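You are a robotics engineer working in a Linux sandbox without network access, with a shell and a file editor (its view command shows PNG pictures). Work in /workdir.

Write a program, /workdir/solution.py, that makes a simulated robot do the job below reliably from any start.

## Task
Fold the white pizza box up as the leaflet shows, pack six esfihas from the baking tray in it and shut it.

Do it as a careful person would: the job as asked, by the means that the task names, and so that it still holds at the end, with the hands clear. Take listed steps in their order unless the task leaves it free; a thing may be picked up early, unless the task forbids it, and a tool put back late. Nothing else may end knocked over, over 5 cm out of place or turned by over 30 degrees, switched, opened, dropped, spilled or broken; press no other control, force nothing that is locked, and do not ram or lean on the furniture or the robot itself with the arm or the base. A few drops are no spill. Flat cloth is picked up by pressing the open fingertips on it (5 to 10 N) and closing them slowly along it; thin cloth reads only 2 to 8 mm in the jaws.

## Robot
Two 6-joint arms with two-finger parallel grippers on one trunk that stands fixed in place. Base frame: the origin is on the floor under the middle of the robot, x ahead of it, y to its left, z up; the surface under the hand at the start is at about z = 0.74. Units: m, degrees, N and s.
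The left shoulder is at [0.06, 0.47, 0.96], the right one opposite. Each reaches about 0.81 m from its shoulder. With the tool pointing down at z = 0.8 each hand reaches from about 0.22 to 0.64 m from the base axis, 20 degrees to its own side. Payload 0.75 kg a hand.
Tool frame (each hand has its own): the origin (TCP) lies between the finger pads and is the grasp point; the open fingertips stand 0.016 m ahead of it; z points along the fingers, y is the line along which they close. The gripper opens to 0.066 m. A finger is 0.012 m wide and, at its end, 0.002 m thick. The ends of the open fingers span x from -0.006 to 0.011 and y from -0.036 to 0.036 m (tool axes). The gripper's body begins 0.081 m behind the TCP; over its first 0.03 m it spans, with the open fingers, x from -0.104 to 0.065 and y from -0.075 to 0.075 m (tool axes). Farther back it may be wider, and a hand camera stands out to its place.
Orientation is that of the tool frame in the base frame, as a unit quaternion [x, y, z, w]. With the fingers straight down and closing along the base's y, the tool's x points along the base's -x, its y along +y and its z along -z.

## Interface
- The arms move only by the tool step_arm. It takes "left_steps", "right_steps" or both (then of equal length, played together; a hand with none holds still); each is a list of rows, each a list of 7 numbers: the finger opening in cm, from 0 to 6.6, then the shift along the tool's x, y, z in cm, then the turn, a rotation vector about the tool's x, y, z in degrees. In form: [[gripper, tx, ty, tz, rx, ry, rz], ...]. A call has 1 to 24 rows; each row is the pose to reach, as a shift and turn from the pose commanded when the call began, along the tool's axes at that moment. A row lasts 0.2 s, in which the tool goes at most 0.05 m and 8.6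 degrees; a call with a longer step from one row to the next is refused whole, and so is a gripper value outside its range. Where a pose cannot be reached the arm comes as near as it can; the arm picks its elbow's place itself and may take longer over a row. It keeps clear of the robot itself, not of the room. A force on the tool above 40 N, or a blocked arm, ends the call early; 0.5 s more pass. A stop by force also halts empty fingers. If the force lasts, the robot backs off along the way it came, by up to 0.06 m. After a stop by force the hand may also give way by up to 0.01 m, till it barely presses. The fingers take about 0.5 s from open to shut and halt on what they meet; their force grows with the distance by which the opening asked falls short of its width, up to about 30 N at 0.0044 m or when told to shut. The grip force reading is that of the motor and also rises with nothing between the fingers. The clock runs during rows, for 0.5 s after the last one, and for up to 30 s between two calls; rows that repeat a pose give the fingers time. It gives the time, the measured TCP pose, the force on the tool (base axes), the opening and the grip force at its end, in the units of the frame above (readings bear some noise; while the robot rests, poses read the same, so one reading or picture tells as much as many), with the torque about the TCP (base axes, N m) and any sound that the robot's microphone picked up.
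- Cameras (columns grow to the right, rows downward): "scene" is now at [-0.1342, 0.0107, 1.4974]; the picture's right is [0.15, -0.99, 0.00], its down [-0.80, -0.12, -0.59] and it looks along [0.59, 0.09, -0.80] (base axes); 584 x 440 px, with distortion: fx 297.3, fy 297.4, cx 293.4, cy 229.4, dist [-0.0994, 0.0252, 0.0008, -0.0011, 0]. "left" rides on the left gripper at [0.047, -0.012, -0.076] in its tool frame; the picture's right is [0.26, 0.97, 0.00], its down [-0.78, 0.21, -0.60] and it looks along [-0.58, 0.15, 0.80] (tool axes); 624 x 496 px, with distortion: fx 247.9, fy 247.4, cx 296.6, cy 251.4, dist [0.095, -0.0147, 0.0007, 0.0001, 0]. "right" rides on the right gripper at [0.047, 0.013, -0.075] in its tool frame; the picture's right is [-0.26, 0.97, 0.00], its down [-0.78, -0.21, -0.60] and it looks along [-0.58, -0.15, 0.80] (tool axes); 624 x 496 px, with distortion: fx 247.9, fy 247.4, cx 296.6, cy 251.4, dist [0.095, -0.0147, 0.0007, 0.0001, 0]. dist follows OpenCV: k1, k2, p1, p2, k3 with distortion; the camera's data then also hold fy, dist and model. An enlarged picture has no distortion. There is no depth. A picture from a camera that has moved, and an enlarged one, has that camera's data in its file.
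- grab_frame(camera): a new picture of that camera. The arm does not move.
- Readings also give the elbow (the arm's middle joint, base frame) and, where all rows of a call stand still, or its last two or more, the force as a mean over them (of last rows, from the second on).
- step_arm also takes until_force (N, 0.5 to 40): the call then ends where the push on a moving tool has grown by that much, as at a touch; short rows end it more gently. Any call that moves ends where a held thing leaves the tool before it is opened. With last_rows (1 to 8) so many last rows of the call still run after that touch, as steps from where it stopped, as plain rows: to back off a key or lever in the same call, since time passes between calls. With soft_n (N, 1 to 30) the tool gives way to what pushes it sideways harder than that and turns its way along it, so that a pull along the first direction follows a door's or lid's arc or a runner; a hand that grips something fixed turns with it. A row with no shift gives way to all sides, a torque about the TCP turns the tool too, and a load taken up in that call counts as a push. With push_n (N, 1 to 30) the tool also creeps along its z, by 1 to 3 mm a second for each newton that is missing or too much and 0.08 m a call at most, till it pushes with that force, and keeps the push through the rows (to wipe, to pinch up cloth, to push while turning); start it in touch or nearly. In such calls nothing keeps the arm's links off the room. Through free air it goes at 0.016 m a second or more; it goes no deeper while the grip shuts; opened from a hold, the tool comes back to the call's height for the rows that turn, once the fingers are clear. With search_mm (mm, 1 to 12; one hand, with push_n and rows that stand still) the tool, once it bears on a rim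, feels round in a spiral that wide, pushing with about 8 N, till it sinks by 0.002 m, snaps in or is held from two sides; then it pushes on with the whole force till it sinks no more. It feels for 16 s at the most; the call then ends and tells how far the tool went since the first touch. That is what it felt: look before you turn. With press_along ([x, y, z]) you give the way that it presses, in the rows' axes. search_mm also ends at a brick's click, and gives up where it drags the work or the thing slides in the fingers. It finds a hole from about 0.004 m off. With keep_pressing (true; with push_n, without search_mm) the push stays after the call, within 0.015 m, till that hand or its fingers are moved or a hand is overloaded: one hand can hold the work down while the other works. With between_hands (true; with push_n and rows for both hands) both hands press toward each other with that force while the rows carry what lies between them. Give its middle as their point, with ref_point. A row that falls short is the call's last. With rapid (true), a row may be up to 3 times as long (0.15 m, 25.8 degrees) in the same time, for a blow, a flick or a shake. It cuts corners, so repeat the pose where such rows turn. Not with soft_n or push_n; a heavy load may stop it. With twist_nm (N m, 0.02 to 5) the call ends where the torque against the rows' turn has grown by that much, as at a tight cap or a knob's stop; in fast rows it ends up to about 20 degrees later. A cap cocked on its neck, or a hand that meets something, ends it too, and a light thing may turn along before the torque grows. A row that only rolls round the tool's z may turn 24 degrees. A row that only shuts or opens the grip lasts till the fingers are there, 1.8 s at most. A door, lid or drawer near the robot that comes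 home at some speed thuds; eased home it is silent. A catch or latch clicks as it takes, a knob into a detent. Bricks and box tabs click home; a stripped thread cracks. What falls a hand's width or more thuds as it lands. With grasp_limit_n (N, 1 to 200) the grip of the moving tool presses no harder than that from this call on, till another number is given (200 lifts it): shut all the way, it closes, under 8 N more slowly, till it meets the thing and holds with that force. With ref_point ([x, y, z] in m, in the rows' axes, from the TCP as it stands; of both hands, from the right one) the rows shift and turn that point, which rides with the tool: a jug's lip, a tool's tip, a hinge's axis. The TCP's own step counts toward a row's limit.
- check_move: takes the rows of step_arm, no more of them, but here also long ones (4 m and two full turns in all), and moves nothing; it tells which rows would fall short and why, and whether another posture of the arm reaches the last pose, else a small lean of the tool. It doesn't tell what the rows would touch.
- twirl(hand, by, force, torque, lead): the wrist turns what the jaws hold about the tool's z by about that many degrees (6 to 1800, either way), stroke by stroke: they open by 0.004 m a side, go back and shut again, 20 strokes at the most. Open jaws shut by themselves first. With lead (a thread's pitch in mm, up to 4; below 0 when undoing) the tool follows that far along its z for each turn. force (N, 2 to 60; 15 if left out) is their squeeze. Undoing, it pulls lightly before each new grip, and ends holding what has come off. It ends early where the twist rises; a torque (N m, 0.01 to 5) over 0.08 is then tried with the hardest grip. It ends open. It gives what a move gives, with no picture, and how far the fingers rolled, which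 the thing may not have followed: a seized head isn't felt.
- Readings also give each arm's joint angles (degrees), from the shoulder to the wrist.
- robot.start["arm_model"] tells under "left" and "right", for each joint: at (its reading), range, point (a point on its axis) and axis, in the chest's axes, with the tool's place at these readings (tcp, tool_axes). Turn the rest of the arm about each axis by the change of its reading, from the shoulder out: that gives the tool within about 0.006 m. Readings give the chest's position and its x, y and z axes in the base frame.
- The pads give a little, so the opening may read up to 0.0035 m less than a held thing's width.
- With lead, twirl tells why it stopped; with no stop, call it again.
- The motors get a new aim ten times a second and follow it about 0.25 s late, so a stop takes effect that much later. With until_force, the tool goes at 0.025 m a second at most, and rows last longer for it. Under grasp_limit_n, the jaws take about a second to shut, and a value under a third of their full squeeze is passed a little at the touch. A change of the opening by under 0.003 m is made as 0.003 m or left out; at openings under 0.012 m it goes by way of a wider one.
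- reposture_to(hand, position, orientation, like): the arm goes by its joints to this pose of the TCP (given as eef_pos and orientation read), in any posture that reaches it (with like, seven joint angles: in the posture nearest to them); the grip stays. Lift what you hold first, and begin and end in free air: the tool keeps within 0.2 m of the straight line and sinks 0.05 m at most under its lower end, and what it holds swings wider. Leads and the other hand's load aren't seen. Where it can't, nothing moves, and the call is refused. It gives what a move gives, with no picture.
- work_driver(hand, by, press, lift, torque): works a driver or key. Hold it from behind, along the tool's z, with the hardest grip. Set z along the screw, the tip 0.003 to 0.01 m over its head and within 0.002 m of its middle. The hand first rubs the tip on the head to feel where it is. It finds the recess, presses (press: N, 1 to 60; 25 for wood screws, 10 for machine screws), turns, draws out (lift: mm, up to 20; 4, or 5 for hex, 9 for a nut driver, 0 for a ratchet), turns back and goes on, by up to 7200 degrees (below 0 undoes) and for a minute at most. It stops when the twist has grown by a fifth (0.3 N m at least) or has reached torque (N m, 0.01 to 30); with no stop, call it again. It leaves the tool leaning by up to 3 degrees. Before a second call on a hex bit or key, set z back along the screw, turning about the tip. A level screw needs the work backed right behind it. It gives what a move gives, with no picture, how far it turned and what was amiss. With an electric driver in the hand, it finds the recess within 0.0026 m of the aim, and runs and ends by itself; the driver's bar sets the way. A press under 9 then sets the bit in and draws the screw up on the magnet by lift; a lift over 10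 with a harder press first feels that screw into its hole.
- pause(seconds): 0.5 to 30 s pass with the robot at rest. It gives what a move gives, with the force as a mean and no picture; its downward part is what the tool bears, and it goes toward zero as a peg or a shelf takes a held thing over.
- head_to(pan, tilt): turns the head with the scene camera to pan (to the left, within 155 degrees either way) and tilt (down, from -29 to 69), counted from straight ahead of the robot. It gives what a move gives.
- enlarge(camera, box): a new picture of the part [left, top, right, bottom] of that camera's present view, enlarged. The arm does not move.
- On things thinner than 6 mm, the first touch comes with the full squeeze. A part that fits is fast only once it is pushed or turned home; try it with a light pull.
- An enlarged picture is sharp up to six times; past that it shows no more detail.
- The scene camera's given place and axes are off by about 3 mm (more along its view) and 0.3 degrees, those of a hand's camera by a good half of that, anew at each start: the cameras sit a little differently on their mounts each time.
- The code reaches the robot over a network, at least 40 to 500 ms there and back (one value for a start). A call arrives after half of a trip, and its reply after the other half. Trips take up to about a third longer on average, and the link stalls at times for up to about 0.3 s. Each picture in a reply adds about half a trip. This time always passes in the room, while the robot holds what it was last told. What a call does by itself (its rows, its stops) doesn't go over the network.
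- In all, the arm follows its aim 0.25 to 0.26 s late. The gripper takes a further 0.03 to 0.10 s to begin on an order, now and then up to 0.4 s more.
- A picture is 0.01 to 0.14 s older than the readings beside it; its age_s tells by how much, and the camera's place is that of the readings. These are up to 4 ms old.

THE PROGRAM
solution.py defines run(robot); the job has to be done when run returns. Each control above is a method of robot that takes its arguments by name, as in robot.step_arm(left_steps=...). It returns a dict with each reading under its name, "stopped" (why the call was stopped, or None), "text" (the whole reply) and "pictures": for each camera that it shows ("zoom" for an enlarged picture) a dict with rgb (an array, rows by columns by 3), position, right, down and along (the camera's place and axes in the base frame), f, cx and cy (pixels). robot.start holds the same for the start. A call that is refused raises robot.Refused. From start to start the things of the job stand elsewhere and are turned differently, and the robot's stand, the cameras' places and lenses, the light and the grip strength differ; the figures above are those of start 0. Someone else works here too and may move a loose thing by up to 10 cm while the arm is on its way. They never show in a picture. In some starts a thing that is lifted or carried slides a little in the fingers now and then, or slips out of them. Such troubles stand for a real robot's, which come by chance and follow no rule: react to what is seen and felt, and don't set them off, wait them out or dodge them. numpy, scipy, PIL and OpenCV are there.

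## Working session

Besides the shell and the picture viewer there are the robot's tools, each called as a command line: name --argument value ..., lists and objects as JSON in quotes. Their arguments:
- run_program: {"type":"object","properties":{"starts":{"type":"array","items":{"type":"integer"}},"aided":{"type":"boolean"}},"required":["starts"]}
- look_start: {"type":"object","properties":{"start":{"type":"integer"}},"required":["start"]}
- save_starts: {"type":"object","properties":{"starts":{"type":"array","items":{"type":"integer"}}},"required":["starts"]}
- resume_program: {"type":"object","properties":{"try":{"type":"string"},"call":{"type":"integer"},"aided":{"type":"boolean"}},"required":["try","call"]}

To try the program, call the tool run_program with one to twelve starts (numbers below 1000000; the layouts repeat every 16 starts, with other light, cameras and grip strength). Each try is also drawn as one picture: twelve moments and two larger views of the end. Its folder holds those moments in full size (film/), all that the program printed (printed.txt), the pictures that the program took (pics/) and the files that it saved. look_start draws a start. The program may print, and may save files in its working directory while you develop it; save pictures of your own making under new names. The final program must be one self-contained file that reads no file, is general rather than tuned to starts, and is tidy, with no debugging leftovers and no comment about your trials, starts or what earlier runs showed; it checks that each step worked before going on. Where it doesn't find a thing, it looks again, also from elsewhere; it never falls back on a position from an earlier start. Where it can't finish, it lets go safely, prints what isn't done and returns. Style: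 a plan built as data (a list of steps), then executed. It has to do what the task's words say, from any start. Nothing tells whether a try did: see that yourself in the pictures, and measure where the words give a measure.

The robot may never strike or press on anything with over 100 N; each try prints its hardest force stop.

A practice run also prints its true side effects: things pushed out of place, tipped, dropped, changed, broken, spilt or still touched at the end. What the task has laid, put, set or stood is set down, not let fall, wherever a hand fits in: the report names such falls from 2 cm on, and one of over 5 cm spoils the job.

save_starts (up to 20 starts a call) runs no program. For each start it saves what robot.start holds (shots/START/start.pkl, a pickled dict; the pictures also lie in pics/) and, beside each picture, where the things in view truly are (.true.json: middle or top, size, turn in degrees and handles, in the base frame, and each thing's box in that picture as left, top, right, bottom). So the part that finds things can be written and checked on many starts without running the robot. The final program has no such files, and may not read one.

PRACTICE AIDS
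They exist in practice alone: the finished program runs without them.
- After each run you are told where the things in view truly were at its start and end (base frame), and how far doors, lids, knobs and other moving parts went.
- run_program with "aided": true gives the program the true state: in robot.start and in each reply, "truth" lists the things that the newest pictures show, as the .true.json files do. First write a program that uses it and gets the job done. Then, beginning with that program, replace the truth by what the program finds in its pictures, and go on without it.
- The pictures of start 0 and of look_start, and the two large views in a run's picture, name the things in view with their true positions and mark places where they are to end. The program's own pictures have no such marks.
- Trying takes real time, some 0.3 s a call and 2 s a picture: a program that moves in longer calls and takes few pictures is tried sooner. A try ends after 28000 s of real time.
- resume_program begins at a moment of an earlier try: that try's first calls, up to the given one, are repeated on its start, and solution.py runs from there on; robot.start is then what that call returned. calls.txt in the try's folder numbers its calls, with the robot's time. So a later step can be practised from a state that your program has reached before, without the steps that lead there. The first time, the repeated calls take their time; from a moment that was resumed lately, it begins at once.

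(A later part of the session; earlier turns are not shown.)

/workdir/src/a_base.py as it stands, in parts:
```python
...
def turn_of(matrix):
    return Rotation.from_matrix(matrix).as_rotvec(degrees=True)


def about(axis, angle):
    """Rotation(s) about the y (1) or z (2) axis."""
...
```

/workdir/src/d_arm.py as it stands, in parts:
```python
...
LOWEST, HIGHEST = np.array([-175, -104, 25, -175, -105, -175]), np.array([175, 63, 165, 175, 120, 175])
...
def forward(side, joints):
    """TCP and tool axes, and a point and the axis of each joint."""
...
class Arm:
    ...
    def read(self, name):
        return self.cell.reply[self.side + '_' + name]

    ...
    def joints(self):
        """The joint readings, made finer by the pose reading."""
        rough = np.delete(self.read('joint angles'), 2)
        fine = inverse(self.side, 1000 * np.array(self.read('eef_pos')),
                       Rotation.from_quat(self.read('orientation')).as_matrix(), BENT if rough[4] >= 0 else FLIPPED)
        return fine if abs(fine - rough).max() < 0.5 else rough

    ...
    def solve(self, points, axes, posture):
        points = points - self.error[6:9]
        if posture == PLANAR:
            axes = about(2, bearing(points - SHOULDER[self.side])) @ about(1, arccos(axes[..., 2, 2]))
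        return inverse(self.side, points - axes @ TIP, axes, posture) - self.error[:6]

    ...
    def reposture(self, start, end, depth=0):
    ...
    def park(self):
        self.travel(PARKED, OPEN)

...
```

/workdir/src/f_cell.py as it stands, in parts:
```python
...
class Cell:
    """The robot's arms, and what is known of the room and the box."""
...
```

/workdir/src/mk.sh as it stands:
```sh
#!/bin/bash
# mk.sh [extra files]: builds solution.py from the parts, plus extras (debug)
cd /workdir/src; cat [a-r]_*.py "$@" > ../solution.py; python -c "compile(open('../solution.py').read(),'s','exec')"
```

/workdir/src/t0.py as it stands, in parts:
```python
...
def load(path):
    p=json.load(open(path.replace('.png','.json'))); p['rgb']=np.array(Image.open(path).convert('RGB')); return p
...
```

```bash
cd /workdir/dev; cat ctl.py top.py mk.sh; cat lid.py
```

```text
np.set_printoptions(suppress=True,linewidth=200)
TIP=np.array([0.003,0,0.0135])
HAND=np.array([[0,.075,-.081],[0,-.075,-.081],[0,.075,-.111],[0,-.075,-.111],[-.104,0,-.09],[.065,0,-.076],[.04,0,-.2],[-.04,0,-.2],[0,.04,-.2],[0,-.04,-.2]])
KP=np.array([43,230,220,70,35,10.])
def lever(h,q):
    p,R,O,A=fk(h,q,True); E=O[2];W=O[3];S=O[0]
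    pts=[(S+(E-S)*0.65,0.8,1),((E+W)/2,0.95,2),(W+R[:,2]*0.09,0.75,5)]
    return np.array([sum(m*9.81*np.cross(c-O[j],[0,0,-1])@A[j] for c,m,k in pts if j<=k) for j in range(6)])
def sagfr(h,q):
    g=lever(h,q)
    return g*[0,.155,.145,.5,.8,0],np.array([.33,.1,.43,.12,.13,.3])+np.abs(g)*[0,.08,0,0,.07,0]
def rv(R): return np.degrees(Rot.from_matrix(R).as_rotvec())
class Need(Exception): pass
class Arm:
    def __init__(s,bot,h,err):
        s.b=bot; s.h=h; s.flip=s.want=False; s.err=np.array(err,float); s.qc=s.q(); s.grip=bot.last[h+'_gripper_width']; s.dir=np.zeros(6); s.bias=np.zeros(6); s.goal=s.pose()
    def q(s):
        r=s.b.last; q0=jq(r,s.h); q=ik(s.h,np.array(r[s.h+'_eef_pos']),Rot.from_quat(r[s.h+'_orientation']).as_matrix(),q0[4]<0)
        return q if q is not None and np.abs(q-q0).max()<0.5 else q0
    def true(s,q):
        p,R=fk(s.h,q+s.err[:6]); return p+R@(s.err[6:9]/1000+TIP)+s.err[9:12]/1000,R
    def pose(s): return s.true(s.q())
    def raw(s,p,R,flip):
        q=ik(s.h,p-R@(s.err[6:9]/1000+TIP)-s.err[9:12]/1000,R,flip)
        return None if q is None else q-s.err[:6]
    def solve(s,p,R):
        if p[2]<0.73: raise ValueError('low %s'%p)
        q=s.raw(p,R,s.flip)
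        if q is None: raise ValueError('reach %s'%p)
        if (q<LIM[:,0]+1).any() or (q>LIM[:,1]-1).any() or q[2]<18: raise ValueError('limit %s %s'%(p,q))
        return q
    def margins(s,P,R,flip):
        q=ikv(s.h,P-R@(s.err[6:9]/1000+TIP)-s.err[9:12]/1000,R,flip)-s.err[:6]; q=np.unwrap(q,period=360,axis=-2)
        X=P[...,None,:]+np.einsum('...ij,kj->...ki',R,HAND-TIP); plat=np.maximum(X[...,0]-.19,X[...,2]-.855).min(-1)*1000
        m=np.minimum(q-LIM[:,0],LIM[:,1]-q).min(-1)
        return np.minimum.reduce([m,np.abs(q[...,4])-12,q[...,2]-25,63-q[...,1],plat]).min(-1)
    def margin(s,poses,flip): return s.margins(np.array([p for p,R in poses]),np.array([R for p,R in poses]),flip)
    def choose(s,make,opts=(1,-1),move=True):
        best=max((min(s.margin(make(o),f),15)-1*f,-i,f) for i,o in enumerate(opts) for f in(False,True)); print('choose %.0f %d %d'%best)
        if best[0]<2 and move:
            b=s.b; G=np.array(np.meshgrid(np.arange(.28,.455,.01),np.arange(.05,.46,.02),np.arange(-30,31,10.),indexing='ij')).reshape(3,-1).T; G=G[G[:,0]+np.maximum(-np.sin(np.radians(G[:,2]))*.3,np.sin(np.radians(G[:,2]))*.15)<.455]
            y0=np.degrees(np.arctan2(b.B[1,0],b.B[0,0])); Q=Rot.from_euler('z',(G[:,2]-y0)[:,None],degrees=True).as_matrix(); C=np.c_[G[:,:2],0*G[:,0]+.74]; m=-99
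            for o in opts:
                ps=make(o); P=C[:,None]+np.einsum('gij,nj->gni',Q,np.array([p for p,R in ps])-b.c); R=Q[:,None]@np.array([R for p,R in ps])
                for f in(False,True): m=np.maximum(m,s.margins(P,R,f))
            i=np.argmax(np.minimum(m,12)-np.linalg.norm(C-b.c,axis=1)*20-np.abs(G[:,2])*.05); print('choose station',G[i].round(2),m[i].round()); raise Need(G[i])
        s.want=best[2]; return opts[-best[1]]
    def go(s,p,R,g=None):
        """free move to a pose above the work"""
        p0,R0=s.goal; r=rv(R0.T@R); way=[(p0+(p-p0)*t,R0@Rot.from_rotvec(np.radians(r)*t).as_matrix()) for t in np.linspace(0,1,9)]
        if s.want==s.flip and np.linalg.norm(r)<60 and s.margin(way,s.flip)>-5: s.path([(p,R,s.grip if g is None else g)],step=0.04,turn=8)
        else: s.jump(p,R,s.want)
    def jump(s,p,R,flip=False):
        s.flip=s.want=flip; p=np.array(p,float); q=s.solve(p,R); q=q-sagfr(s.h,q)[0]; pc,Rc=fk(s.h,q)
        s.b.last=s.b.r.reposture_to(hand=s.h,position=pc.tolist(),orientation=Rot.from_matrix(Rc).as_quat().tolist(),like=np.insert(q,2,0).tolist()); s.qc=q; s.goal=(p,R)
    def send(s,Q,G,**k):
        rows=[];q0=s.qc;g0=s.grip
        for q,g in zip(Q,G):
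            (p0,R0),(p1,R1)=fk(s.h,q0),fk(s.h,q); m=3 if k.get('rapid') else 1; n=int(max(1,np.ceil(np.linalg.norm(p1-p0)/0.047/m),np.ceil(np.linalg.norm(rv(R0.T@R1))/8.2/m)))
            rows+=[(q0+(q-q0)*i/n,g0+(g-g0)*i/n) for i in range(1,n+1)]; q0,g0=q,g
        g0=s.grip; at=None; up=0
        for i,(q,g) in enumerate(rows):
            if abs(g-g0)>=0.00305: up=np.sign(g-g0); g0=g; at=i
            rows[i]=(q,g0)
        if at is not None and (G[-1]-g0)*up>0: rows[at:]=[(q,G[-1]) for q,g in rows[at:]]
        for i in range(0,len(rows),24):
            p0,R0=fk(s.h,s.qc); out=[]
            for q,g in rows[i:i+24]:
                p,R=fk(s.h,q); out.append([float(np.clip(g*100,0,6.6))]+(R0.T@(p-p0)*100).tolist()+rv(R0.T@R).tolist())
            s.b.last=s.b.r.step_arm(**{s.h+'_steps':out},**k); s.qc,s.grip=q,g
            s.b.log.append((s.h,s.qc,s.q(),s.b.last[s.h+'_force'],s.b.last[s.h+'_moment']))
            ex=[l for l in s.b.last['text'].split('\n') if not l.startswith(('clock','left_','right_','chest','head','stops so far','left joints allow','right joints allow'))]
            if ex: print(str(ex)[:150])
            if s.b.last['stopped'] and 'left the tool' in s.b.last['stopped']: s.qc=s.q(); return s.send([q for q,g in rows[i:][-1:]],[rows[-1][1]])
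            if s.b.last['stopped']: s.show('STOP'); s.b.look(*s.b.loc(s.pose()[0]),60); raise SystemExit
    def path(s,way,force=(0,0,0),step=0.012,turn=5,start=None,lead=True,**k):
        """way: (p,R[,grip]) waypoints of the fingertips' middle."""
        p0,R0=start or s.goal; g0=s.grip; D=[];G=[]
        for w in way:
            p,R=np.array(w[0],float),w[1]; g=w[2] if len(w)>2 else g0; r=rv(R0.T@R); n=int(max(1,np.ceil(np.linalg.norm(p-p0)/step),np.ceil(np.linalg.norm(r)/turn)))
            for i in range(1,n+1): D.append(s.solve(p0+(p-p0)*i/n,R0@Rot.from_rotvec(np.radians(r)*i/n).as_matrix())); G.append(g0+(g-g0)*i/n)
            p0,R0,g0=p,R,g
        s.goal=(p0,R0); Q=[]; prev=s.q(); first=lead
        for q in D:
            sag,f=sagfr(s.h,q); p,R,O,A=fk(s.h,q,True); push=np.degrees(np.cross(p+R@TIP-O,force)*A).sum(1)/KP
            d=np.clip((q-prev)/0.08,-1,1); s.dir=np.clip(s.dir+2*d,-1,1)
            if first: Q.append(prev-sag+0.8*f*s.dir+push); G.insert(0,s.grip); first=False
            Q.append(q-sag+f*s.dir+push); prev=q
        s.send(Q,G,**k)
    def move(s,p,R=None,grip=None,**k): s.path([(p,s.goal[1] if R is None else R,s.grip if grip is None else grip)],**k)
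    def settle(s,tol=0.001,n=3):
        for i in range(n):
            p,R=s.pose()
            if np.linalg.norm(p-s.goal[0])<tol: break
            q=s.solve(*s.goal); e=q-s.q(); sag,f=sagfr(s.h,q); d=np.sign(e)*(np.abs(e)>0.05)
            qc=np.where(d==0,s.qc,np.where(d*s.dir>0.9,s.qc+e,q-sag+f*d)); s.dir=np.where(d==0,s.dir,d); s.send([qc],[s.grip])
    def touch(s,p,F=3,over=0.004):
        s.move(np.array(p)+[0,0,0.008]); s.settle(); s.move(np.array(p)-[0,0,over],force=(0,0,-F),step=0.004); dz=s.pose()[0][2]-p[2]; s.goal=(np.array(p)+[0,0,dz-0.001],s.goal[1]); return dz
    def check(s,p,R):
        p0,R0=fk(s.h,s.qc); p,R=fk(s.h,s.solve(np.array(p,float),R))
        return s.b.r.check_move(**{s.h+'_steps':[[s.grip*100]+(R0.T@(p-p0)*100).tolist()+rv(R0.T@R).tolist()]})['text']
    def fingers(s,g): s.send([s.qc],[g])
    def show(s,tag=''):
        p,R=s.pose(); b=s.b.truth().get('box',{}); L=s.b.last
        f=lambda v,n=0:' '.join('%.*f'%(n,x) for x in v); ab=lambda k:''.join(w[0] for w in k.split())
        print(tag,s.h[0],'@',f(s.b.loc(p)),'e',f((p-s.goal[0])*1000),'F',f(L[s.h+'_force']),'g %.1f %.1fN'%(L[s.h+'_gripper_width']*1000,L[s.h+'_gripper_force']),' '.join('%s=%.0f'%(ab(k),v) for k,v in s.b.angles().items() if abs(v)>1.5),'box',f(np.array(b.get('centre',[0]))*1000),b.get('yaw'),b.get('tilt') or '',L.get('sound') or '')
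def aim(az,tilt,roll=0): return rot([0,0,1],az)@rot([0,1,0],-tilt)@rot([0,0,1],roll)@DOWN
ERR6={'left':[0.6,0.5,0.1,-2.3,1.,4.4,-2.,-1.5,0.1,4.7,-1.9,-1.1],'right':[0.5,0.2,0.,-1.5,1.5,-2.1,-4.,0.3,0.8,7.,3.4,-1.4]}
ERR6['left'][6:9]=[-0.4,-0.4,-0.7]; ERR6['right'][6:9]=[-0.2,1.1,1.0]
class Cell(Bot):
    def __init__(s,robot,state=None):
        Bot.__init__(s,robot); s.L=Arm(s,'left',ERR6['left']); s.R=Arm(s,'right',ERR6['right']); s.sync(); s.sc=None
    def sync(s):
        T=s.truth().get('box')
        if T is None: print('no box'); return
        s.c=np.array(T['centre'][:2]+[0.74]); s.B=rot([0,0,1],T['yaw'])
    def W(s,u,v,z): return s.c+s.B@np.array([u,v,z])/1000
    def loc(s,p): return s.B.T@(p-s.c)*1000
    def look(s,u,v,z,w=40):
        if s.sc is None: s.scene()
        return s.zoom(s.W(u,v,z),w)
    def cam(s,h): return s.r.grab_frame(camera=h)['pictures'][h]
    def done(s): pickle.dump(s.log,open('log.pkl','wb'))
    def mark(s,name):
        if s.last['clock']<5 or s.last.get('mock'): return
        st={h:{k:v for k,v in a.__dict__.items() if k not in('b','raw','margin')} for h,a in(('L',s.L),('R',s.R))}; st.update(name=name,c=s.c,B=s.B)
        pickle.dump(st,open('/workdir/state/%.2f_%.4f.pkl'%(s.last['clock'],s.last['left_eef_pos'][0]),'wb')); print('MARK',name,'clock',s.last['clock'])
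    def resume(s):
        if s.last['clock']==0: return None
        import glob; f=min(glob.glob('/workdir/state/*.pkl'),key=lambda f:np.abs(np.array(f[15:-4].split('_'),float)-[s.last['clock'],s.last['left_eef_pos'][0]])@[1,300]); st=pickle.load(open(f,'rb')); s.L.__dict__.update(st['L']); s.R.__dict__.update(st['R']); s.c=st['c']; s.B=st['B']; return st['name']
def play(robot,steps):
    b=Cell(robot); at=b.resume(); names=[f.__name__ for f in steps]
    for f in steps[0 if at is None else names.index(at)+1:]:
        f(b); b.mark(f.__name__)
def do(b,f,*a,**k):
    for i in range(3):
        try: return f(b,*a,**k)
        except Need as e: shift(b,*e.args[0])
    raise ValueError('no station')
from util import *
ims=[]
for i in range(16):
    p=load(f'../shots/{i}/pics/000_scene.png')
    im=np.ascontiguousarray(rect(p,[0,0],0,np.arange(0.95,0.1,-0.003),np.arange(0.85,-0.6,-0.003),0.74))
    im=(255*(im/255)**0.7).astype(np.uint8)
    for x in np.arange(0.2,0.9,0.1): cv2.line(im,(0,int((0.95-x)/0.003)),(8,int((0.95-x)/0.003)),(255,255,0),1)
    for y in (0.47,-0.47): cv2.circle(im,(int((0.85-y)/0.003),int((0.95-0.06)/0.003)),200,(0,255,0),1)
    cv2.putText(im,str(i),(10,20),0,0.7,(255,255,0),2)
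    ims.append(im)
Image.fromarray(np.vstack([np.hstack(ims[i:i+4]) for i in range(0,16,4)])).save('/tmp/a.png')
p=load('../shots/0/pics/000_scene.png')
im=rect(p,[0,0],0,np.arange(0.3,0.0,-0.001),np.array([-0.2,0,0.2]),0.833)
for j in range(3): print(0.3-0.001*np.argmin(np.diff(im[:,j,0].astype(float))))
#!/bin/bash
cd /workdir/dev; cat lib0.py kin.py ctl.py piv.py lid.py $1 > ../solution.py; python mock.py ${2:-6} $3
def lidlook(b): b.look(0,250,20,75)
def hover(b,v):
    a=angle(b,'back wall',10); c=a+angle(b,'lid',0); return 43.5*cs(a)[1]+(v-150)*cs(c)[1]
def tab(b,f,z,lean=-40,top=52,r=8,Lf=34):
    L=b.L; f.pick(L,10,range(lean,top+8,10)); g=min(62,(z+12)/cs(-lean)[1]); print('hover',z,g)
    L.go(*f.at(Lf+14,z+40,lean,g,1)); L.path([f.at(Lf+10,8,lean,g,1)]); L.settle(); L.path([f.at(Lf,2,lean,g,1),f.at(8,2,lean,g,1)],step=0.006); L.show('under')
    L.path([held(f,lean,r)],step=0.004,force=(0,0,-2)); L.show('bit'); turn(b,L,f,r,[0,top]); letgo(b,L,f,r,80)
def ear2(b,su,sv,tops=(148,160,172),back=95,press=10,rho=40,z=24):
    L=b.L; n=('right' if su>0 else 'left'); th=max(80,angle(b,n+' side',88)); e0=angle(b,n+(' back ear' if sv>0 else ' front ear'),75)
    H=b.W(101.5*su,103*sv,1.5); U=b.B[:,0]*su; V=b.B[:,1]*sv
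    def at(e,th,r,g,sg):
        c,s=cs(th); a=U*c+UP*s; n=-U*s+UP*c; c,s=cs(e); return H+(a*r+(V*c+n*s)*rho)/1000,frame(-a,(n*c-V*s)*sg),g/1000
    sg=L.choose(lambda o:[at(e,th,z,0,o)[:2] for e in range(70,tops[-1]+1,12)])
    L.go(*at(e0,th,64,32,sg)); L.path([at(e0,th,z,32,sg)]); L.fingers(0)
    way=lambda a,c:[at(e,th,z,0,sg) for e in np.linspace(a,c,int(abs(c-a)/10)+2)[1:]]
    for t in tops: L.path(way(e0,t),force=(0,0,-press),turn=8); e0=t; L.show('ear %d'%t)
    L.path(way(t,back),force=(0,0,-press/2),turn=8); L.path([at(back,th,z,16,sg)]); L.show("open"); L.path([at(back,th,68,16,sg)]); b.sync(); L.show('ear off')
def tipup(b,tops=(15,25,32,40,46),dig=3):
    L=b.L; O=b.W(0,106.5,1.5); ax=-b.B[:,0]
    def at(l,o,g,z=16,d=0): p,R=swing(b.W(0,-103,z),frame(-UP,b.B[:,1]*o),O,ax,l); return p-UP*d/1000,R,g/1000
    o=L.choose(lambda o:[at(l,o,0)[:2] for l in range(0,tops[-1]+5,8)])
    L.go(*at(0,o,36,70)); L.path([at(0,o,36)]); L.fingers(0); l0=0
    for l in tops:
        L.path([at(x,o,0,d=dig*x/tops[-1]) for x in np.linspace(l0,l,4)[1:]]); l0=l; refresh(b); L.show('tip %d'%l)
    L.path([at(x,o,0) for x in np.linspace(l0,0,8)[1:]]); L.fingers(0.03); L.path([at(0,o,30,70)]); refresh(b); b.sync(); L.show('off')
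def tab(b,f,z,lean=-36,top=36,Lf=34):
    L=b.L; f.pick(L,12,range(lean,top+8,8)); c,s=cs(-lean); D=min(26,(z-3)/c); zb=z-1.5-D*c; sb=Lf-D*s; r=Lf-D; g=min(62,(z-zb+10)/s); print('hover',z,g,r)
    L.go(*f.at(Lf+14,z+40,lean,g,1)); L.path([f.at(Lf+12,zb+6,lean,g,1)]); L.settle(); L.path([f.at(Lf+4,zb,lean,g,1),f.at(sb,zb,lean,g,1)],step=0.006); L.show('under')
    L.path([held(f,lean,r)],step=0.004,force=(0,0,-2)); L.show('bit'); turn(b,L,f,r,[top],5); letgo(b,L,f,r,75)
def wing1(b,su,v=280): lidlook(b); do(b,lambda b:(lidlook(b),tab(b,Fold(b,97.5*su,v,(su,0)),hover(b,v)))); lidlook(b); b.L.show('lid')
def wing2(b,su,v=280,top=170): do(b,lambda b:(lidlook(b),fold(b,b.L,Fold(b,97.5*su,v,(su,0)),38,angle(b,('right' if su>0 else 'left')+' lid wing',45),top,Lf=34))); lidlook(b); b.L.show('lid')
def flap1(b): do(b,lambda b:(lidlook(b),tab(b,Fold(b,0,350.5,(0,1)),hover(b,385)))); lidlook(b); b.L.show('lid')
def flap2(b): do(b,lambda b:(lidlook(b),fold(b,b.L,Fold(b,0,350.5,(0,1)),40,angle(b,'lid flap',60),170,Lf=34.5))); lidlook(b); b.L.show('lid')
def tilted(P,close,t,h='right'):
    d=P-SHOULDER[h]; d[2]=0; n=np.cross(UP,close); n*=np.sign(n@d); c,s=cs(t); z=-UP*c+n*s; return frame(z,np.cross(UP,n))
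def least(A,P,close):
    for t in range(0,50,5):
        R=tilted(P,close,t,A.h)
        if A.margin([(P,R),(P+UP*0.06,R)],False)>4: return t
    raise ValueError('far')
def rise(A,z=0.88): p,R=A.goal; A.move(np.array([p[0],p[1],max(p[2],z)]),step=0.04)
def pack(b):
    A=b.R; A.raw=lambda *a:planar(A,*a); A.margin=lambda *a:9; rise(b.L); b.L.want=False; b.L.go(np.array([0.3,0.45,0.95]),DOWN); S=[(u,v) for v in(62,4,-54) for u in(45,-45)]
    for i in range(8):
        if not S: break
        b.look(0,-200,0,130); b.sync()
        E=sorted([np.array(t['centre']) for t in b.last['truth'] if t['name']=='esfiha' and b.loc(np.array(t['centre']))[1]<-110],key=lambda p:-p[1]) if not b.last.get('mock') else [np.array([.46,-.2,.753])]*6; e=E[0]; u,v=S[0]
        Q=b.W(u,v,6); P=np.array([e[0],e[1],0.747]); t=max(least(A,Q,0),least(A,P,0)); R=tilted(P,0,t); R2=tilted(Q,0,t); o=lambda R:R[:,2]*[1,1,0]*0.008
        A.want=False; A.go(P+o(R)+UP*0.07,R,0.066); A.path([(P+o(R)+UP*0.025,R,0.066),(P+o(R),R)]); A.send([A.qc],[0],grasp_limit_n=3.5)
        if width(A)<40 and not b.last.get('mock'): A.fingers(0.066); rise(A); continue
        A.path([(P+o(R)+UP*0.075,R),(Q+o(R2)+UP*0.075,R2),(Q+o(R2)+UP*0.02,R2),(Q+o(R2),R2)],step=0.03); A.fingers(0.064); A.move(Q+o(R2)+UP*0.08); S.pop(0)
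    A.go(np.array([0.33,-0.3,0.92]),DOWN); refresh(b); print([np.round(b.loc(np.array(t['centre']))) for t in b.last['truth'] if t['name']=='esfiha']); lidlook(b); b.L.show('packed')
def planar(s,p,R,flip):
    t=np.arccos(np.clip(-R[2,2],-1,1)); p=p-s.err[9:12]/1000; S=SHOULDER[s.h]; off=s.err[6:9]/1000+TIP; d=p-S; a0=np.arctan2(d[1],d[0])-np.arcsin(off[1]/np.hypot(d[0],d[1])); R=Rz(a0)@Ry(np.pi-t)
    q=ik(s.h,p-R@off,R)
    if q is None: return None
    a=q*SG[s.h]; a[3:]=0,180-np.degrees(t)-a[1]-a[2],0; return a*SG[s.h]-s.err[:6]
def tilted(P,close,t,h='right'): d=P-SHOULDER[h]; return Rz(np.arctan2(d[1],d[0]))@Ry(np.pi-np.radians(t))
def least(A,P,close):
    for t in range(0,50,5):
        q=[A.raw(p,tilted(P,0,t),0) for p in(P,P+UP*0.075)]
        if all(x is not None and x[2]>30 and x[1]<62 for x in q): return t
    raise ValueError('far')
def wing1(b,su,v=280):
    def op(b): lidlook(b); c,s=cs(angle(b,('right' if su>0 else 'left')+' lid wing',0)); tab(b,Fold(b,97.5*su,v,(su,0)),hover(b,v)+34*s,Lf=34*c)
    rise(b.L); do(b,op); lidlook(b); b.L.show('lid')
def lidpose(b,al,be,d,off,tilt,sg,g=0.05):
    P=np.array([106.5,1.5])+43.5*np.array(cs(al)); c,s=cs(al+be); P=P+d*np.array([c,s])+off*np.array([s,-c]); c,s=cs(tilt)
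    return b.W(0,*P),frame(-UP*c-b.B[:,1]*s,b.B[:,0]*sg),g
def close(b):
    L=b.L; rise(L); lidlook(b); b.sync(); a0=angle(b,'back wall',20)-2
    way=lambda o:[lidpose(b,a0,0,235,18,50,o),lidpose(b,a0,0,185,18,50,o)]+[lidpose(b,a,0,185,np.interp(a,[10,36],[12,3]),50,o) for a in np.linspace(a0+8,90,8)]+[lidpose(b,90,a,180,3,np.interp(a,[0,90],[50,20]),o) for a in range(10,91,10)]
    o=L.choose(lambda o:[w[:2] for w in way(o)],move=False); W=way(o)
    L.go(W[0][0]+UP*0.1,W[0][1],0.05); L.path(W[:2]); L.show('under')
    for i,j in((2,5),(5,8),(8,10),(10,13),(13,15),(15,17),(17,18),(18,19)): L.path(W[i:j],step=0.015); b.look(0,100,120,60); L.show('lid %d'%j)
    L.move(W[-1][0]-UP*0.003,force=(0,0,-5)); b.look(0,60,45,50); L.show('press'); L.move(W[-1][0]+UP*0.015); L.show('ease'); L.move(W[-1][0]+UP*0.1); b.look(0,60,45,50); L.show('off')
def liftlid(b,top=50):
    L=b.L; rise(L); lidlook(b); b.sync(); a0=angle(b,'back wall',1)-1
    def at(a,o,g,r=14):
        c,s=cs(a); P=np.array([106.5,1.5])+244*np.array([c,s])+r*np.array([-s,c]); return b.W(0,*P),frame(-UP*c+b.B[:,1]*s,b.B[:,1]*c*o+UP*s*o),g/1000
    o=L.choose(lambda o:[at(a,o,0)[:2] for a in range(0,top+6,8)],move=False)
    L.go(*at(a0,o,30,70)); L.path([at(a0,o,30)]); L.fingers(0); l0=a0
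    for l in(top/2,top): L.path([at(a,o,0) for a in np.linspace(l0,l,5)[1:]],step=0.015); l0=l; b.look(0,150,70,110); L.show('lift %d'%l)
    L.path([at(a,o,0) for a in np.linspace(top,top*.45,5)[1:]],step=0.015); L.path([at(top*.45,o,24)]); L.path([at(top*.45,o,24,60)]); b.look(0,150,70,110); L.show('off')
def close(b):
    L=b.L; A=b.R; A.raw=lambda *a:planar(A,*a); A.margin=lambda *a:9; rise(L); b.sync(); b.look(0,200,20,40); a0=angle(b,'back wall',8)-3
    P=b.W(0,-101,47); R=tilted(P,0,max(25,least(A,P,0))); A.go(P+UP*0.06,R); A.fingers(0); A.touch(P,2); A.move(P,force=(0,0,-10))
    way=lambda o:[lidpose(b,a0,0,235,14,50,o),lidpose(b,a0,0,192,14,50,o)]+[lidpose(b,a,0,185,np.interp(a,[10,36],[12,3]),50,o) for a in np.linspace(a0+8,90,8)]+[lidpose(b,90,a,180,3,np.interp(a,[0,90],[50,20]),o) for a in range(10,61,10)]
    o=L.choose(lambda o:[w[:2] for w in way(o)],move=False); W=way(o)
    L.go(W[0][0]+UP*0.1,W[0][1],0.05); L.path(W[:13],step=0.015); A.move(P+UP*0.02-b.B[:,1]*0.01); A.move(P+UP*0.05-b.B[:,1]*0.15,step=0.03); b.look(0,60,70,110); b.sync(); L.path(way(o)[13:],step=0.015); L.sg=o
def home(b):
    L=b.L; o=L.sg
    def rep(t): b.look(0,110,40,25); a=angle(b,'back wall',-1); b.look(0,-40,45,50); L.show('%s bw=%.0f'%(t,a))
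    for al,be,d,F in((88,70,120,1),(86,80,70,2),(85,88,50,3),(87,90,60,4),(90,90,120,4),(90,90,175,4),(90,90,175,12)):
        L.path([lidpose(b,al,be,d,2,25,o)],force=(0,0,-F),step=0.006); rep('%d %d'%(be,d))
    P=L.goal[0]; L.move(P+UP*0.02); rep('ease'); L.move(P+UP*0.1); rep('off')
```

```bash
cd /workdir/dev; for f in e18 e19 e20 e21 e22 e23 e24; do echo "## $f"; cat $f.py; done; echo; sed -n 364,376p ../runs/045_start6/solution.py; cat ../src/x_cal.py ../src/mock.py ../src/t0.py ../src/t2.py
```

```text
## e18
def raiseB(b): b.L.sg=1
def overA(b): b.look(0,-100,20,60); over(b)
def tuckA(b): tuck(b)
def run(robot): play(robot,[raiseB,overA,tuckA])
## e19
def raiseA(b): b.L.sg=1
def raiseB(b): b.look(0,-100,20,60); raise2(b)
def overA(b): over(b)
def tuckA(b): tuck(b)
def run(robot): play(robot,[raiseA,raiseB,overA,tuckA])
## e20
def homeA(b): b.L.sg=1
def pressB(b): b.look(0,-100,20,60); pressA(b)
def run(robot): play(robot,[homeA,pressB])
## e21
def pressB(b): pass
def pitchB(b): refresh(b); do(b,pitch,1,1,46); lidlook(b); b.L.show('lid')
def flapA(b): do(b,lambda b:tab(b,Fold(b,0,350.5,(0,1)),hover(b,385))); lidlook(b); b.L.show('lid')
def run(robot): play(robot,[pressB,pitchB,flapA])
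## e22
def closeA(b): pass
def closeB(b): close(b)
def homeL(b): home(b)
def run(robot): play(robot,[closeA,closeB,homeL])
## e23
def wingD(b): pass
def check1(b):
    lidlook(b); b.sync(); b.L.show('start')
    for su,n in((1,'right'),(-1,'left')):
        if angle(b,n+' lid wing',0)<35 and not b.last.get('mock'): wing1(b,su)
        if angle(b,n+' lid wing',0)<85 and not b.last.get('mock'): wing2(b,su)
def flapA(b):
    rise(b.L); do(b,lambda b:(lidlook(b),tab(b,Fold(b,0,350.5,(0,1)),hover(b,385),top=26))); lidlook(b); b.L.show('lid')
def moveP(b): rise(b.L); refresh(b); shift(b,0.33,0.08,0)
def closeB(b): close(b)
def homeL(b):
    L=b.L; o=L.sg; A=b.R; A.raw=lambda *a:planar(A,*a); A.margin=lambda *a:9
    def rep(t): b.look(0,110,40,25); a=angle(b,'back wall',-1); b.look(0,-70,55,40); L.show('%s bw=%.0f'%(t,a))
    L.path([lidpose(b,90,68,110,2,35,o),lidpose(b,90,73,50,2,42,o)],force=(0,0,-2),step=0.008); rep('low'); b.sync()
    def at(v,z=55): P=b.W(0,v,z); return P,tilted(P,0,5)
    A.go(*at(-150,70)); A.path([at(-135)]); A.settle()
    for v in(-112,-102,-94): A.path([at(v)],step=0.004,force=b.B[:,1]*np.interp(v,[-118,-108],[0,2])); rep('push %d'%v); A.show()
    L.path([lidpose(b,90,85,50,2,42,o)],force=(0,0,-5),step=0.002); rep('down')
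    A.path([at(-150,60),at(-220,80)]); rep('away')
    L.path([lidpose(b,90,92,50,2,42,o)],force=(0,0,-10),step=0.002); rep('down')
    P=L.goal[0]; L.move(P+UP*0.06); rep('off'); b.r.pause(seconds=10); rep('later')
def run(robot): play(robot,[wingD,check1,flapA,moveP,closeB,homeL])
## e24
def wingD(b): pass
def check1(b):
    lidlook(b); b.sync(); b.L.show('start')
    for su,n in((1,'right'),(-1,'left')):
        if angle(b,n+' lid wing',0)<35 and not b.last.get('mock'): wing1(b,su)
        if angle(b,n+' lid wing',0)<85 and not b.last.get('mock'): wing2(b,su)
def flapA(b):
    rise(b.L); do(b,lambda b:(lidlook(b),tab(b,Fold(b,0,350.5,(0,1)),hover(b,385),top=26))); lidlook(b)
def moveP(b): rise(b.L); refresh(b); shift(b,0.33,0.09,-8); print('\n'*3)
def closeB(b):
    L=b.L; A=b.R; A.raw=lambda *a:planar(A,*a); A.margin=lambda *a:9; rise(L); b.sync(); b.look(0,200,20,40); a0=angle(b,'back wall',8)-3; V=b.B[:,1]
    def rep(t): b.look(0,110,40,25); a=angle(b,'back wall',-1); b.look(0,-80,60,30); L.show('%s bw=%.0f'%(t,a)); print(b.loc(A.pose()[0]).round(),b.last['right_force'])
    P=b.W(0,-96,49); R=tilted(P,0,42); A.go(P+UP*0.06,R); A.fingers(0); A.touch(P,2); A.move(P,force=V-UP*10); rep('hold')
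    way=lambda o:[lidpose(b,a0,0,235,14,50,o),lidpose(b,a0,0,192,14,50,o)]+[lidpose(b,a,0,185,np.interp(a,[10,36],[12,3]),50,o) for a in np.linspace(a0+8,90,8)]+[lidpose(b,90,a,np.interp(a,[0,60],[180,130]),3,np.interp(a,[0,90],[50,30]),o) for a in(10,20,30,40,50,60,66,72,78,84,88)]
    o=L.choose(lambda o:[w[:2] for w in way(o)],move=False); W=way(o)
    L.go(W[0][0]+UP*0.1,W[0][1],0.05); L.path(W[:17],step=0.015); rep('swept')
    A.move(P,tilted(P,0,29),force=V*2-UP*12); rep('upright')
    for w in W[17:]: L.path([w],step=0.006,force=-UP*2); rep('down')
    A.path([(P+UP*0.015-V*0.01,A.goal[1]),(P+UP*0.04-V*0.12,A.goal[1])],step=0.03); rep('away')
    L.path([lidpose(b,90,92,130,2,30,o)],force=-UP*9); rep('press')
    P=L.goal[0]; L.move(P+UP*0.1); rep('off'); b.r.pause(seconds=30); rep('later')
def run(robot): play(robot,[wingD,check1,flapA,moveP,closeB])

    L.path([f.at(-9,9,0,10,-1,6)],force=(0,0,-12),step=0.004); L.show('pressed'); b.look(0,-100,20,60)
    L.fingers(0.02); L.show('open'); L.fingers(0.04); L.move(L.goal[0]+[0,0,0.08]); L.show('off'); b.look(0,-100,20,60)
def over(b,r=18,top=160):
    L=b.L; f=front(b); P,a=strip(b,(48,8,8)); L.path([chain(f,a,r,g=14,gc=14)]); L.path([chain(f,a,r)])
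    def ang(t): t1=a[0]+(t-a[2])*0.25; return t1,t1+(t-t1)*0.6,t
    L.path([chain(f,ang(t),r) for t in np.linspace(a[2]+8,top,13)],turn=8,force=(0,0,-5)); L.show('over'); l=top-90
    x,z=f.tip(L,1); print(x,z); F=(0,0,-8); x1=x-6; z1=49
    L.path([f.at(x,z-1,l,8,1),f.at(x-2,z-2,l-8,18,1),f.at(x-4,z1,l-22,28,1),f.at(x1,z1,30,30,1),f.at(x1,z1,-6,30,1)],force=F,step=0.004,turn=7); L.show('upright'); print(f.tip(L,1)); b.look(0,-100,20,60)
    L.path([f.at(x1,z1,-6,2,1)],force=F,step=0.002); L.path([f.at(x1-2,z1,28,2,-1)],force=F); L.show('closed'); L.path([f.at(x1-2,z1,28,g,-1) for g in range(8,50,6)],force=F); L.show('swapped'); print(f.tip(L,-1))
    L.path([f.at(x1-2,z1,-20,44,-1)],force=F); L.show('behind'); b.look(0,-100,20,60); L.x1=x1-2
def tuck(b):
    L=b.L; f=Fold(b,0,-106.5,(0,-1),L.sg); F=(0,0,-7)
    L.path([f.at(L.x1,46,-20,32,-1),f.at(-20,38,-12,27,-1),f.at(-22,28,0,25,-1)],force=F,step=0.004); L.show('half'); b.look(0,-100,20,60)

import pickle,time
np.set_printoptions(suppress=True,precision=2,linewidth=200)
def run(robot):
    t=time.time(); cell=Cell(robot); rec=[]; first=[]; touches=[]
    def view(self):
        p=self.cell.robot.grab_frame(camera=self.side)['pictures'][self.side]; first.append((self.side,p,self.joints()))
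        self.cell.call('pause',seconds=0.7)
        p=self.cell.robot.grab_frame(camera=self.side)['pictures'][self.side]; v=View(p); v.joints=self.joints(); self.place_camera(v); rec.append((self.side,p,v.joints)); return v
    Arm.view=view
    cell.survey(); print('box',cell.box.place,cell.tray,time.time()-t); arm=cell.left
    try: cell.measure(arm,16)
    except Retry as e: print('RETRY',e)
    print(arm.error,time.time()-t)
    for (u,v),az,tilt in (((0,0),0,0),((0,0),-90,0),((0,250),0,0),((0,250),90,0),((0,250),180,40),((0,0),90,40),((0,0),-90,40),((0,250),-90,40),((0,250),90,40)):
        P=Pose(cell.box.to_world([u,v,3]),about(2,az)@about(1,180-tilt),40); H=P._replace(point=P.point+50*UP)
        m,post=max((arm.margin(*stack([P,H]),k),k) for k in (1,-1))
        if m<2: continue
        arm.go(H,post); arm.view(); h=arm.touch(P,2); a=arm.joints(); arm.move(arm.goal.point,10); print(u,v,az,tilt,post,round(h+1,1),round(arm.pose().point[2]-743,1)); touches.append((a,arm.joints())); arm.move(H.point)
    pickle.dump((rec,cell.box.place,cell.left.error,cell.right.error,cell.room.__dict__),open('cal.pkl','wb')); pickle.dump((first,cell.box.place,cell.left.error,cell.right.error,cell.room.__dict__),open('first.pkl','wb')); pickle.dump(touches,open('touch.pkl','wb'))
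"""Dry run: arms follow exactly; pictures are the start pictures."""
import sys,pickle,numpy as np,os
from scipy.spatial.transform import Rotation as Rot
G={}; exec(compile(open('/workdir/solution.py').read(),'/workdir/solution.py','exec'),G)
class Robot:
    class Refused(Exception): pass
    def __init__(s,n):
        s.start=pickle.load(open('/workdir/shots/%d/start.pkl'%n,'rb')); s.s=dict(s.start); s.n=0; s.cmd={}; s.q={}; s.pics=0
    def set(s,h,p,R,like,g=None):
        c=[G['inverse'](h,p*1000,R,k) for k in (1,-1)]; q=min(c,key=lambda q:np.abs(q-like).sum()); s.cmd[h]=(p,R); s.q[h]=q
        q=q+G['sag_and_friction'](h,q)[0]; p,R=G['forward'](h,q)[:2]
        s.s=dict(s.s); s.s[h+'_eef_pos']=(p/1000).tolist(); s.s[h+'_orientation']=Rot.from_matrix(R).as_quat().tolist(); s.s[h+'_joint angles']=np.insert(q,2,0).tolist(); s.s['clock']+=1; s.s[h+'_gripper_force']=5
        if g is not None: s.s[h+'_gripper_width']=g
    def reposture_to(s,hand,position,orientation,like): s.n+=1; s.set(hand,np.array(position),Rot.from_quat(orientation).as_matrix(),np.delete(like,2)); return s.s
    def step_arm(s,**k):
        s.n+=1
        for h in('left','right'):
            if h+'_steps' in k:
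                rows=np.array(k[h+'_steps']); assert len(rows)<=24; p,R=s.cmd.get(h) or (np.array(s.s[h+'_eef_pos']),Rot.from_quat(s.s[h+'_orientation']).as_matrix()); q=np.delete(s.s[h+'_joint angles'],2); last=np.zeros(7)
                for r in rows:
                    assert np.linalg.norm(r[1:4]-last[1:4])<5 and np.degrees((Rot.from_rotvec(r[4:],degrees=True).inv()*Rot.from_rotvec(last[4:],degrees=True)).magnitude())<8.6,'long row'
                    last=r
                    s.set(h,p+R@r[1:4]/100,R@Rot.from_rotvec(np.radians(r[4:])).as_matrix(),q,r[0]/100); q=s.q[h]
        return s.s
    def grab_frame(s,camera): s.pics+=1; return s.start
    def pause(s,seconds): return s.s
    def head_to(s,pan,tilt): return s.s
if __name__=='__main__':
    r=Robot(int(sys.argv[1])); os.chdir('/tmp'); G['run'](r); print('calls',r.n)
import sys,glob,json,time,pickle
for f in sorted(glob.glob('/workdir/src/[a-r]_*.py')): exec(compile(open(f).read(),f,'exec'))
from PIL import Image
np.set_printoptions(suppress=True,precision=1,linewidth=200)
def load(path):
    p=json.load(open(path.replace('.png','.json'))); p['rgb']=np.array(Image.open(path).convert('RGB')); return p
def draw(view,box,k=1):
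    im=cv2.resize(np.clip(view.rgb*220,0,255).astype(np.uint8),None,fx=k,fy=k,interpolation=cv2.INTER_CUBIC); e=expected_edges(view,box); _,st,hid=edge_evidence(view,e,1.5)
    for p,s,h in zip(e.pixels,st.max(1),hid): cv2.circle(im,tuple(np.round(((p+.5)*k-.5)*16).astype(int)),14,(0,255,0) if s>0.12 else (0,80,255) if h else (255,0,0),-1,cv2.LINE_AA,4)
    return im
def montage(ims,c,path='/tmp/a.png'):
    h=max(i.shape[0] for i in ims); w=max(i.shape[1] for i in ims); W=np.zeros((h*-(-len(ims)//c),w*c,3),np.uint8)
    for i,m in enumerate(ims): W[i//c*h:i//c*h+m.shape[0],i%c*w:i%c*w+m.shape[1]]=m
    Image.fromarray(W).save(path)
def truth0(n): return json.load(open('/workdir/shots/%d/pics/000_scene.true.json'%n))
exec(open('/workdir/src/t0.py').read())
src=open('/workdir/src/mock.py').read().replace("G={}; exec(compile(open('/workdir/solution.py').read(),'/workdir/solution.py','exec'),G)","G=globals()").split("if __name__")[0]; exec(src)
```

```bash
cd /workdir; ls runs/078_start6 runs/080_start6; tail -5 runs/080_start6/printed.txt; cat > src/x_probe.py <<'EOF'
import pickle
def run(robot):
    cell=Cell(robot); arm=cell.left; rng=np.random.default_rng(int(1e4*robot.start['left_eef_pos'][0])); out=[]; cell.right.park()
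    while len(out)<110:
        R=about(2,rng.uniform(0,360))@about(1,180-rng.choice([-45,-25,0,0,25,45])); post=rng.choice([1,-1]); y=rng.choice([rng.uniform(0,850),rng.uniform(330,610)]); z=rng.choice([745,745,790,835,880,950])
        P=np.array([[x,y,z] for x in np.arange(420,190,-10.)]); H=np.array([420,y,max(z,870)])
        q=arm.solve(np.vstack([H,P]),np.tile(R,(len(P)+1,1,1)),post); q=np.unwrap(q,period=360,axis=0)
        ok=(np.minimum(q-LOWEST,HIGHEST-q).min(1)>1)&(abs(q[:,4])>10); n=len(ok) if ok.all() else ok.argmin()
        if n<14: continue
        try: arm.reposture(arm.joints(),q[0])
        except Retry as e: print('retry',e); continue
        p0,R0=forward('left',arm.sent)[:2]; rows=[]
        for j in q[1:n]:
            p,Rr=forward('left',j)[:2]; rows.append(np.r_[6.6,(p-p0)@R0/10,turn_of(R0.T@Rr)].tolist())
        t=robot.check_move(left_steps=rows)['text']; out.append((q[1:n],t))
    pickle.dump(out,open('probe.pkl','wb'))
EOF
src/mk.sh x_probe.py
```

```text
runs/078_start6:
calls.txt
film
film.png
pics
printed.txt
solution.py

runs/080_start6:
calls.txt
film
film.png
pics
printed.txt
solution.py
    self.send([joints - sag_and_friction(self.side, joints)[0]], [self.grip if grip is None else grip])
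    ~~~~~~~~~^^^^^^^^^^^^^^^^^^^^^^^^^^^^^^^^^^^^^^^^^^^^^^^^^^^^^^^^^^^^^^^^^^^^^^^^^^^^^^^^^^^^^^^^^^
  File "solution.py", line 601, in send
    raise Retry(stop)
<run_path>.Retry: out of reach
```

run_program --starts '[6,5]'

```text
start 6: the program ran to its end; ended at 423 s after 222 calls; force stops 1, the hardest at 40 N; side effects: esfiha tray was pushed out of place; esfiha box leaflet is still touched; picture: runs/081_start6/film.png
truly, at the start (base frame, m): white pizza box middle [0.413, 0.142, 0.741], turned 1.0 degrees; esfiha middle [0.474, -0.345, 0.753], turned 1.0 degrees; white pizza box inside top [0.412, 0.144, 0.743], turned 1.0 degrees; esfiha middle [0.397, -0.318, 0.753], turned 51.0 degrees; esfiha middle [0.502, -0.268, 0.753], turned -99.0 degrees; esfiha middle [0.452, -0.163, 0.753], turned -149.0 degrees; esfiha middle [0.424, -0.24, 0.753], turned -49.0 degrees; esfiha middle [0.529, -0.19, 0.753], turned 161.0 degrees; white pizza box front wall middle [0.415, 0.014, 0.741], turned to -0.0 degrees (shut 90.0, open 0.0); white pizza box left front ear middle [0.292, 0.01, 0.741], turned to 0.0 degrees (shut 90.0, open 0.0); white pizza box wall top middle [0.416, -0.011, 0.741], turned to 0.0 degrees (shut 90.0, open 0.0); white pizza box inner wall middle [0.416, -0.035, 0.741], turned to 0.0 degrees (shut 90.0, open 0.0); white pizza box left side middle [0.289, 0.14, 0.741], turned to 0.0 degrees (shut 90.0, open 0.0); white pizza box right front ear middle [0.538, 0.014, 0.741], turned to 0.0 degrees (shut 90.0, open 0.0); white pizza box right side middle [0.536, 0.145, 0.741], turned to 0.0 degrees (shut 90.0, open 0.0); baking tray middle [0.463, -0.254, 0.744], turned 161.0 degrees
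truly, at the end (base frame, m): white pizza box middle [0.379, 0.127, 0.741], turned -2.0 degrees; esfiha middle [0.46, -0.394, 0.753], turned 8.0 degrees; white pizza box inside top [0.379, 0.129, 0.743], turned -2.0 degrees; esfiha middle [0.378, -0.374, 0.753], turned 56.0 degrees; esfiha middle [0.477, -0.316, 0.753], turned -91.0 degrees; esfiha middle [0.399, -0.233, 0.753], turned -130.0 degrees; esfiha middle [0.398, -0.295, 0.753], turned -44.0 degrees; esfiha middle [0.49, -0.247, 0.753], turned 174.0 degrees; white pizza box lid flap middle [0.389, 0.497, 0.742], turned to 0.0 degrees (shut 90.0, open 0.0); white pizza box lid middle [0.386, 0.378, 0.741], turned to -0.0 degrees (shut 90.0, open 0.0); white pizza box right lid wing middle [0.5, 0.378, 0.742], turned to 0.0 degrees (shut 90.0, open 0.0); white pizza box left lid wing middle [0.272, 0.385, 0.742], turned to 0.0 degrees (shut 90.0, open 0.0); white pizza box back wall middle [0.382, 0.255, 0.741], turned to 0.0 degrees (shut 90.0, open 0.0); white pizza box right back ear middle [0.505, 0.251, 0.742], turned to 0.5 degrees (shut 90.0, open 0.0); white pizza box left back ear middle [0.259, 0.258, 0.742], turned to 0.0 degrees (shut 90.0, open 0.0); white pizza box right side middle [0.502, 0.124, 0.742], turned to 0.2 degrees (shut 90.0, open 0.0)
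truly, parts that move: white pizza box front wall turns from 90 (shut) to 0 (open) degrees: -0 at the start, -0 to 0.1 on the way, 0 at the end; white pizza box left front ear turns from 90 (shut) to 0 (open) degrees: 0 at the start, 0 to 0 on the way, 0 at the end; white pizza box wall top turns from 90 (shut) to 0 (open) degrees: 0 at the start, -0.2 to 0.3 on the way, 0.3 at the end; white pizza box inner wall turns from 90 (shut) to 0 (open) degrees: 0 at the start, 0 to 0.3 on the way, 0.3 at the end; white pizza box left side turns from 90 (shut) to 0 (open) degrees: 0 at the start, 0 to 0 on the way, 0 at the end; white pizza box right front ear turns from 90 (shut) to 0 (open) degrees: 0 at the start, 0 to 0.3 on the way, 0 at the end; white pizza box right side turns from 90 (shut) to 0 (open) degrees: 0 at the start, -0.2 to 0.2 on the way, 0.2 at the end; white pizza box back wall turns from 90 (shut) to 0 (open) degrees: -0 at the start, -0 to -0 on the way, 0 at the end
retry stopped (left hand): the force on the tool passed its limit at 40 N (the readings are from after the stop); the commanded pose is now the measured one

start 5: the program ran to its end; ended at 391 s after 221 calls; force stops 0; side effects: none; picture: runs/081_start5/film.png
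truly, at the start (base frame, m): white pizza box middle [0.481, 0.239, 0.741], turned -4.0 degrees; esfiha middle [0.495, -0.109, 0.753], turned -127.0 degrees; white pizza box inside top [0.481, 0.241, 0.743], turned -4.0 degrees; esfiha middle [0.576, -0.273, 0.753], turned 123.0 degrees; esfiha middle [0.511, -0.224, 0.753], turned 23.0 degrees; esfiha middle [0.446, -0.175, 0.753], turned -77.0 degrees; esfiha middle [0.56, -0.159, 0.753], turned -27.0 degrees; esfiha middle [0.626, -0.208, 0.753], turned 73.0 degrees; white pizza box left front ear middle [0.35, 0.117, 0.741], turned to 0.0 degrees (shut 90.0, open 0.0); baking tray middle [0.536, -0.191, 0.744], turned -127.0 degrees; white pizza box wall top middle [0.471, 0.086, 0.741], turned to 0.0 degrees (shut 90.0, open 0.0); white pizza box inner wall middle [0.469, 0.062, 0.741], turned to 0.0 degrees (shut 90.0, open 0.0); white pizza box front wall middle [0.473, 0.111, 0.741], turned to -0.0 degrees (shut 90.0, open 0.0); white pizza box left side middle [0.358, 0.247, 0.741], turned to 0.0 degrees (shut 90.0, open 0.0); white pizza box right front ear middle [0.595, 0.101, 0.741], turned to 0.0 degrees (shut 90.0, open 0.0); white pizza box left back ear middle [0.366, 0.374, 0.741], turned to 0.0 degrees (shut 90.0, open 0.0)
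truly, at the end (base frame, m): white pizza box middle [0.481, 0.239, 0.741], turned -4.0 degrees; esfiha middle [0.495, -0.109, 0.753], turned -127.0 degrees; white pizza box inside top [0.481, 0.241, 0.743], turned -4.0 degrees; esfiha middle [0.576, -0.273, 0.753], turned 123.0 degrees; esfiha middle [0.511, -0.224, 0.753], turned 23.0 degrees; esfiha middle [0.446, -0.175, 0.753], turned -77.0 degrees; esfiha middle [0.56, -0.159, 0.753], turned -27.0 degrees; esfiha middle [0.626, -0.208, 0.753], turned 73.0 degrees; white pizza box left lid wing middle [0.383, 0.5, 0.741], turned to 0.0 degrees (shut 90.0, open 0.0); white pizza box lid middle [0.497, 0.49, 0.741], turned to 0.0 degrees (shut 90.0, open 0.0); white pizza box lid flap middle [0.504, 0.608, 0.741], turned to 0.0 degrees (shut 90.0, open 0.0); white pizza box left back ear middle [0.366, 0.374, 0.741], turned to 0.0 degrees (shut 90.0, open 0.0); white pizza box back wall middle [0.489, 0.367, 0.741], turned to -0.0 degrees (shut 90.0, open 0.0); white pizza box right lid wing middle [0.61, 0.486, 0.741], turned to 0.0 degrees (shut 90.0, open 0.0); white pizza box right back ear middle [0.611, 0.359, 0.741], turned to 0.0 degrees (shut 90.0, open 0.0); white pizza box left side middle [0.358, 0.247, 0.741], turned to 0.0 degrees (shut 90.0, open 0.0)
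truly, parts that move: white pizza box left front ear turns from 90 (shut) to 0 (open) degrees: 0 at the start, 0 to 0 on the way, 0 at the end; white pizza box wall top turns from 90 (shut) to 0 (open) degrees: 0 at the start, 0 to 0 on the way, 0 at the end; white pizza box inner wall turns from 90 (shut) to 0 (open) degrees: 0 at the start, 0 to 0 on the way, 0 at the end; white pizza box front wall turns from 90 (shut) to 0 (open) degrees: -0 at the start, -0 to -0 on the way, -0 at the end; white pizza box left side turns from 90 (shut) to 0 (open) degrees: 0 at the start, 0 to 0 on the way, 0 at the end; white pizza box right front ear turns from 90 (shut) to 0 (open) degrees: 0 at the start, 0 to 0 on the way, 0 at the end; white pizza box left back ear turns from 90 (shut) to 0 (open) degrees: 0 at the start, 0 to 0 on the way, 0 at the end; white pizza box right side turns from 90 (shut) to 0 (open) degrees: 0 at the start, 0 to 0 on the way, 0 at the end
```

```bash
cd /workdir/src; cat > /tmp/p.py <<'EOF'
exec(open('/workdir/src/t0.py').read())
D=sum([pickle.load(open('/workdir/runs/081_start%d/probe.pkl'%n,'rb')) for n in (5,6)],[])
import collections
c=collections.Counter(re.sub(r'[-\d.]+','N',t)[:330] for q,t in D)
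for k,v in c.most_common(6): print(v,k)
print([t for q,t in D if 'short' in t or 'reach' in t][3][:900])
EOF
python /tmp/p.py
```

```text
115 every row is in reach
23 left hand would fall short: row N (row N: the arm would meet the robot's body; short by N m and N degrees; no clear posture reaches the last pose from here; it does with the tool turned by [N, N, N] degrees about the base axes)
15 left hand would fall short: row N, N (row N: the arm would meet the robot's body; short by N m and N degrees; no clear posture reaches the last pose from here; it does with the tool turned by [N, N, N] degrees about the base axes)
13 left hand would fall short: row N, N, N, N, N (row N: the arm would meet the robot's body; short by N m and N degrees; no clear posture reaches the last pose from here)
11 left hand would fall short: row N, N, N, N, N, N (row N: the arm would meet the robot's body; short by N m and N degrees; no clear posture reaches the last pose from here)
11 left hand would fall short: row N, N, N, N (row N: the arm would meet the robot's body; short by N m and N degrees; no clear posture reaches the last pose from here)
every row is in reach
```

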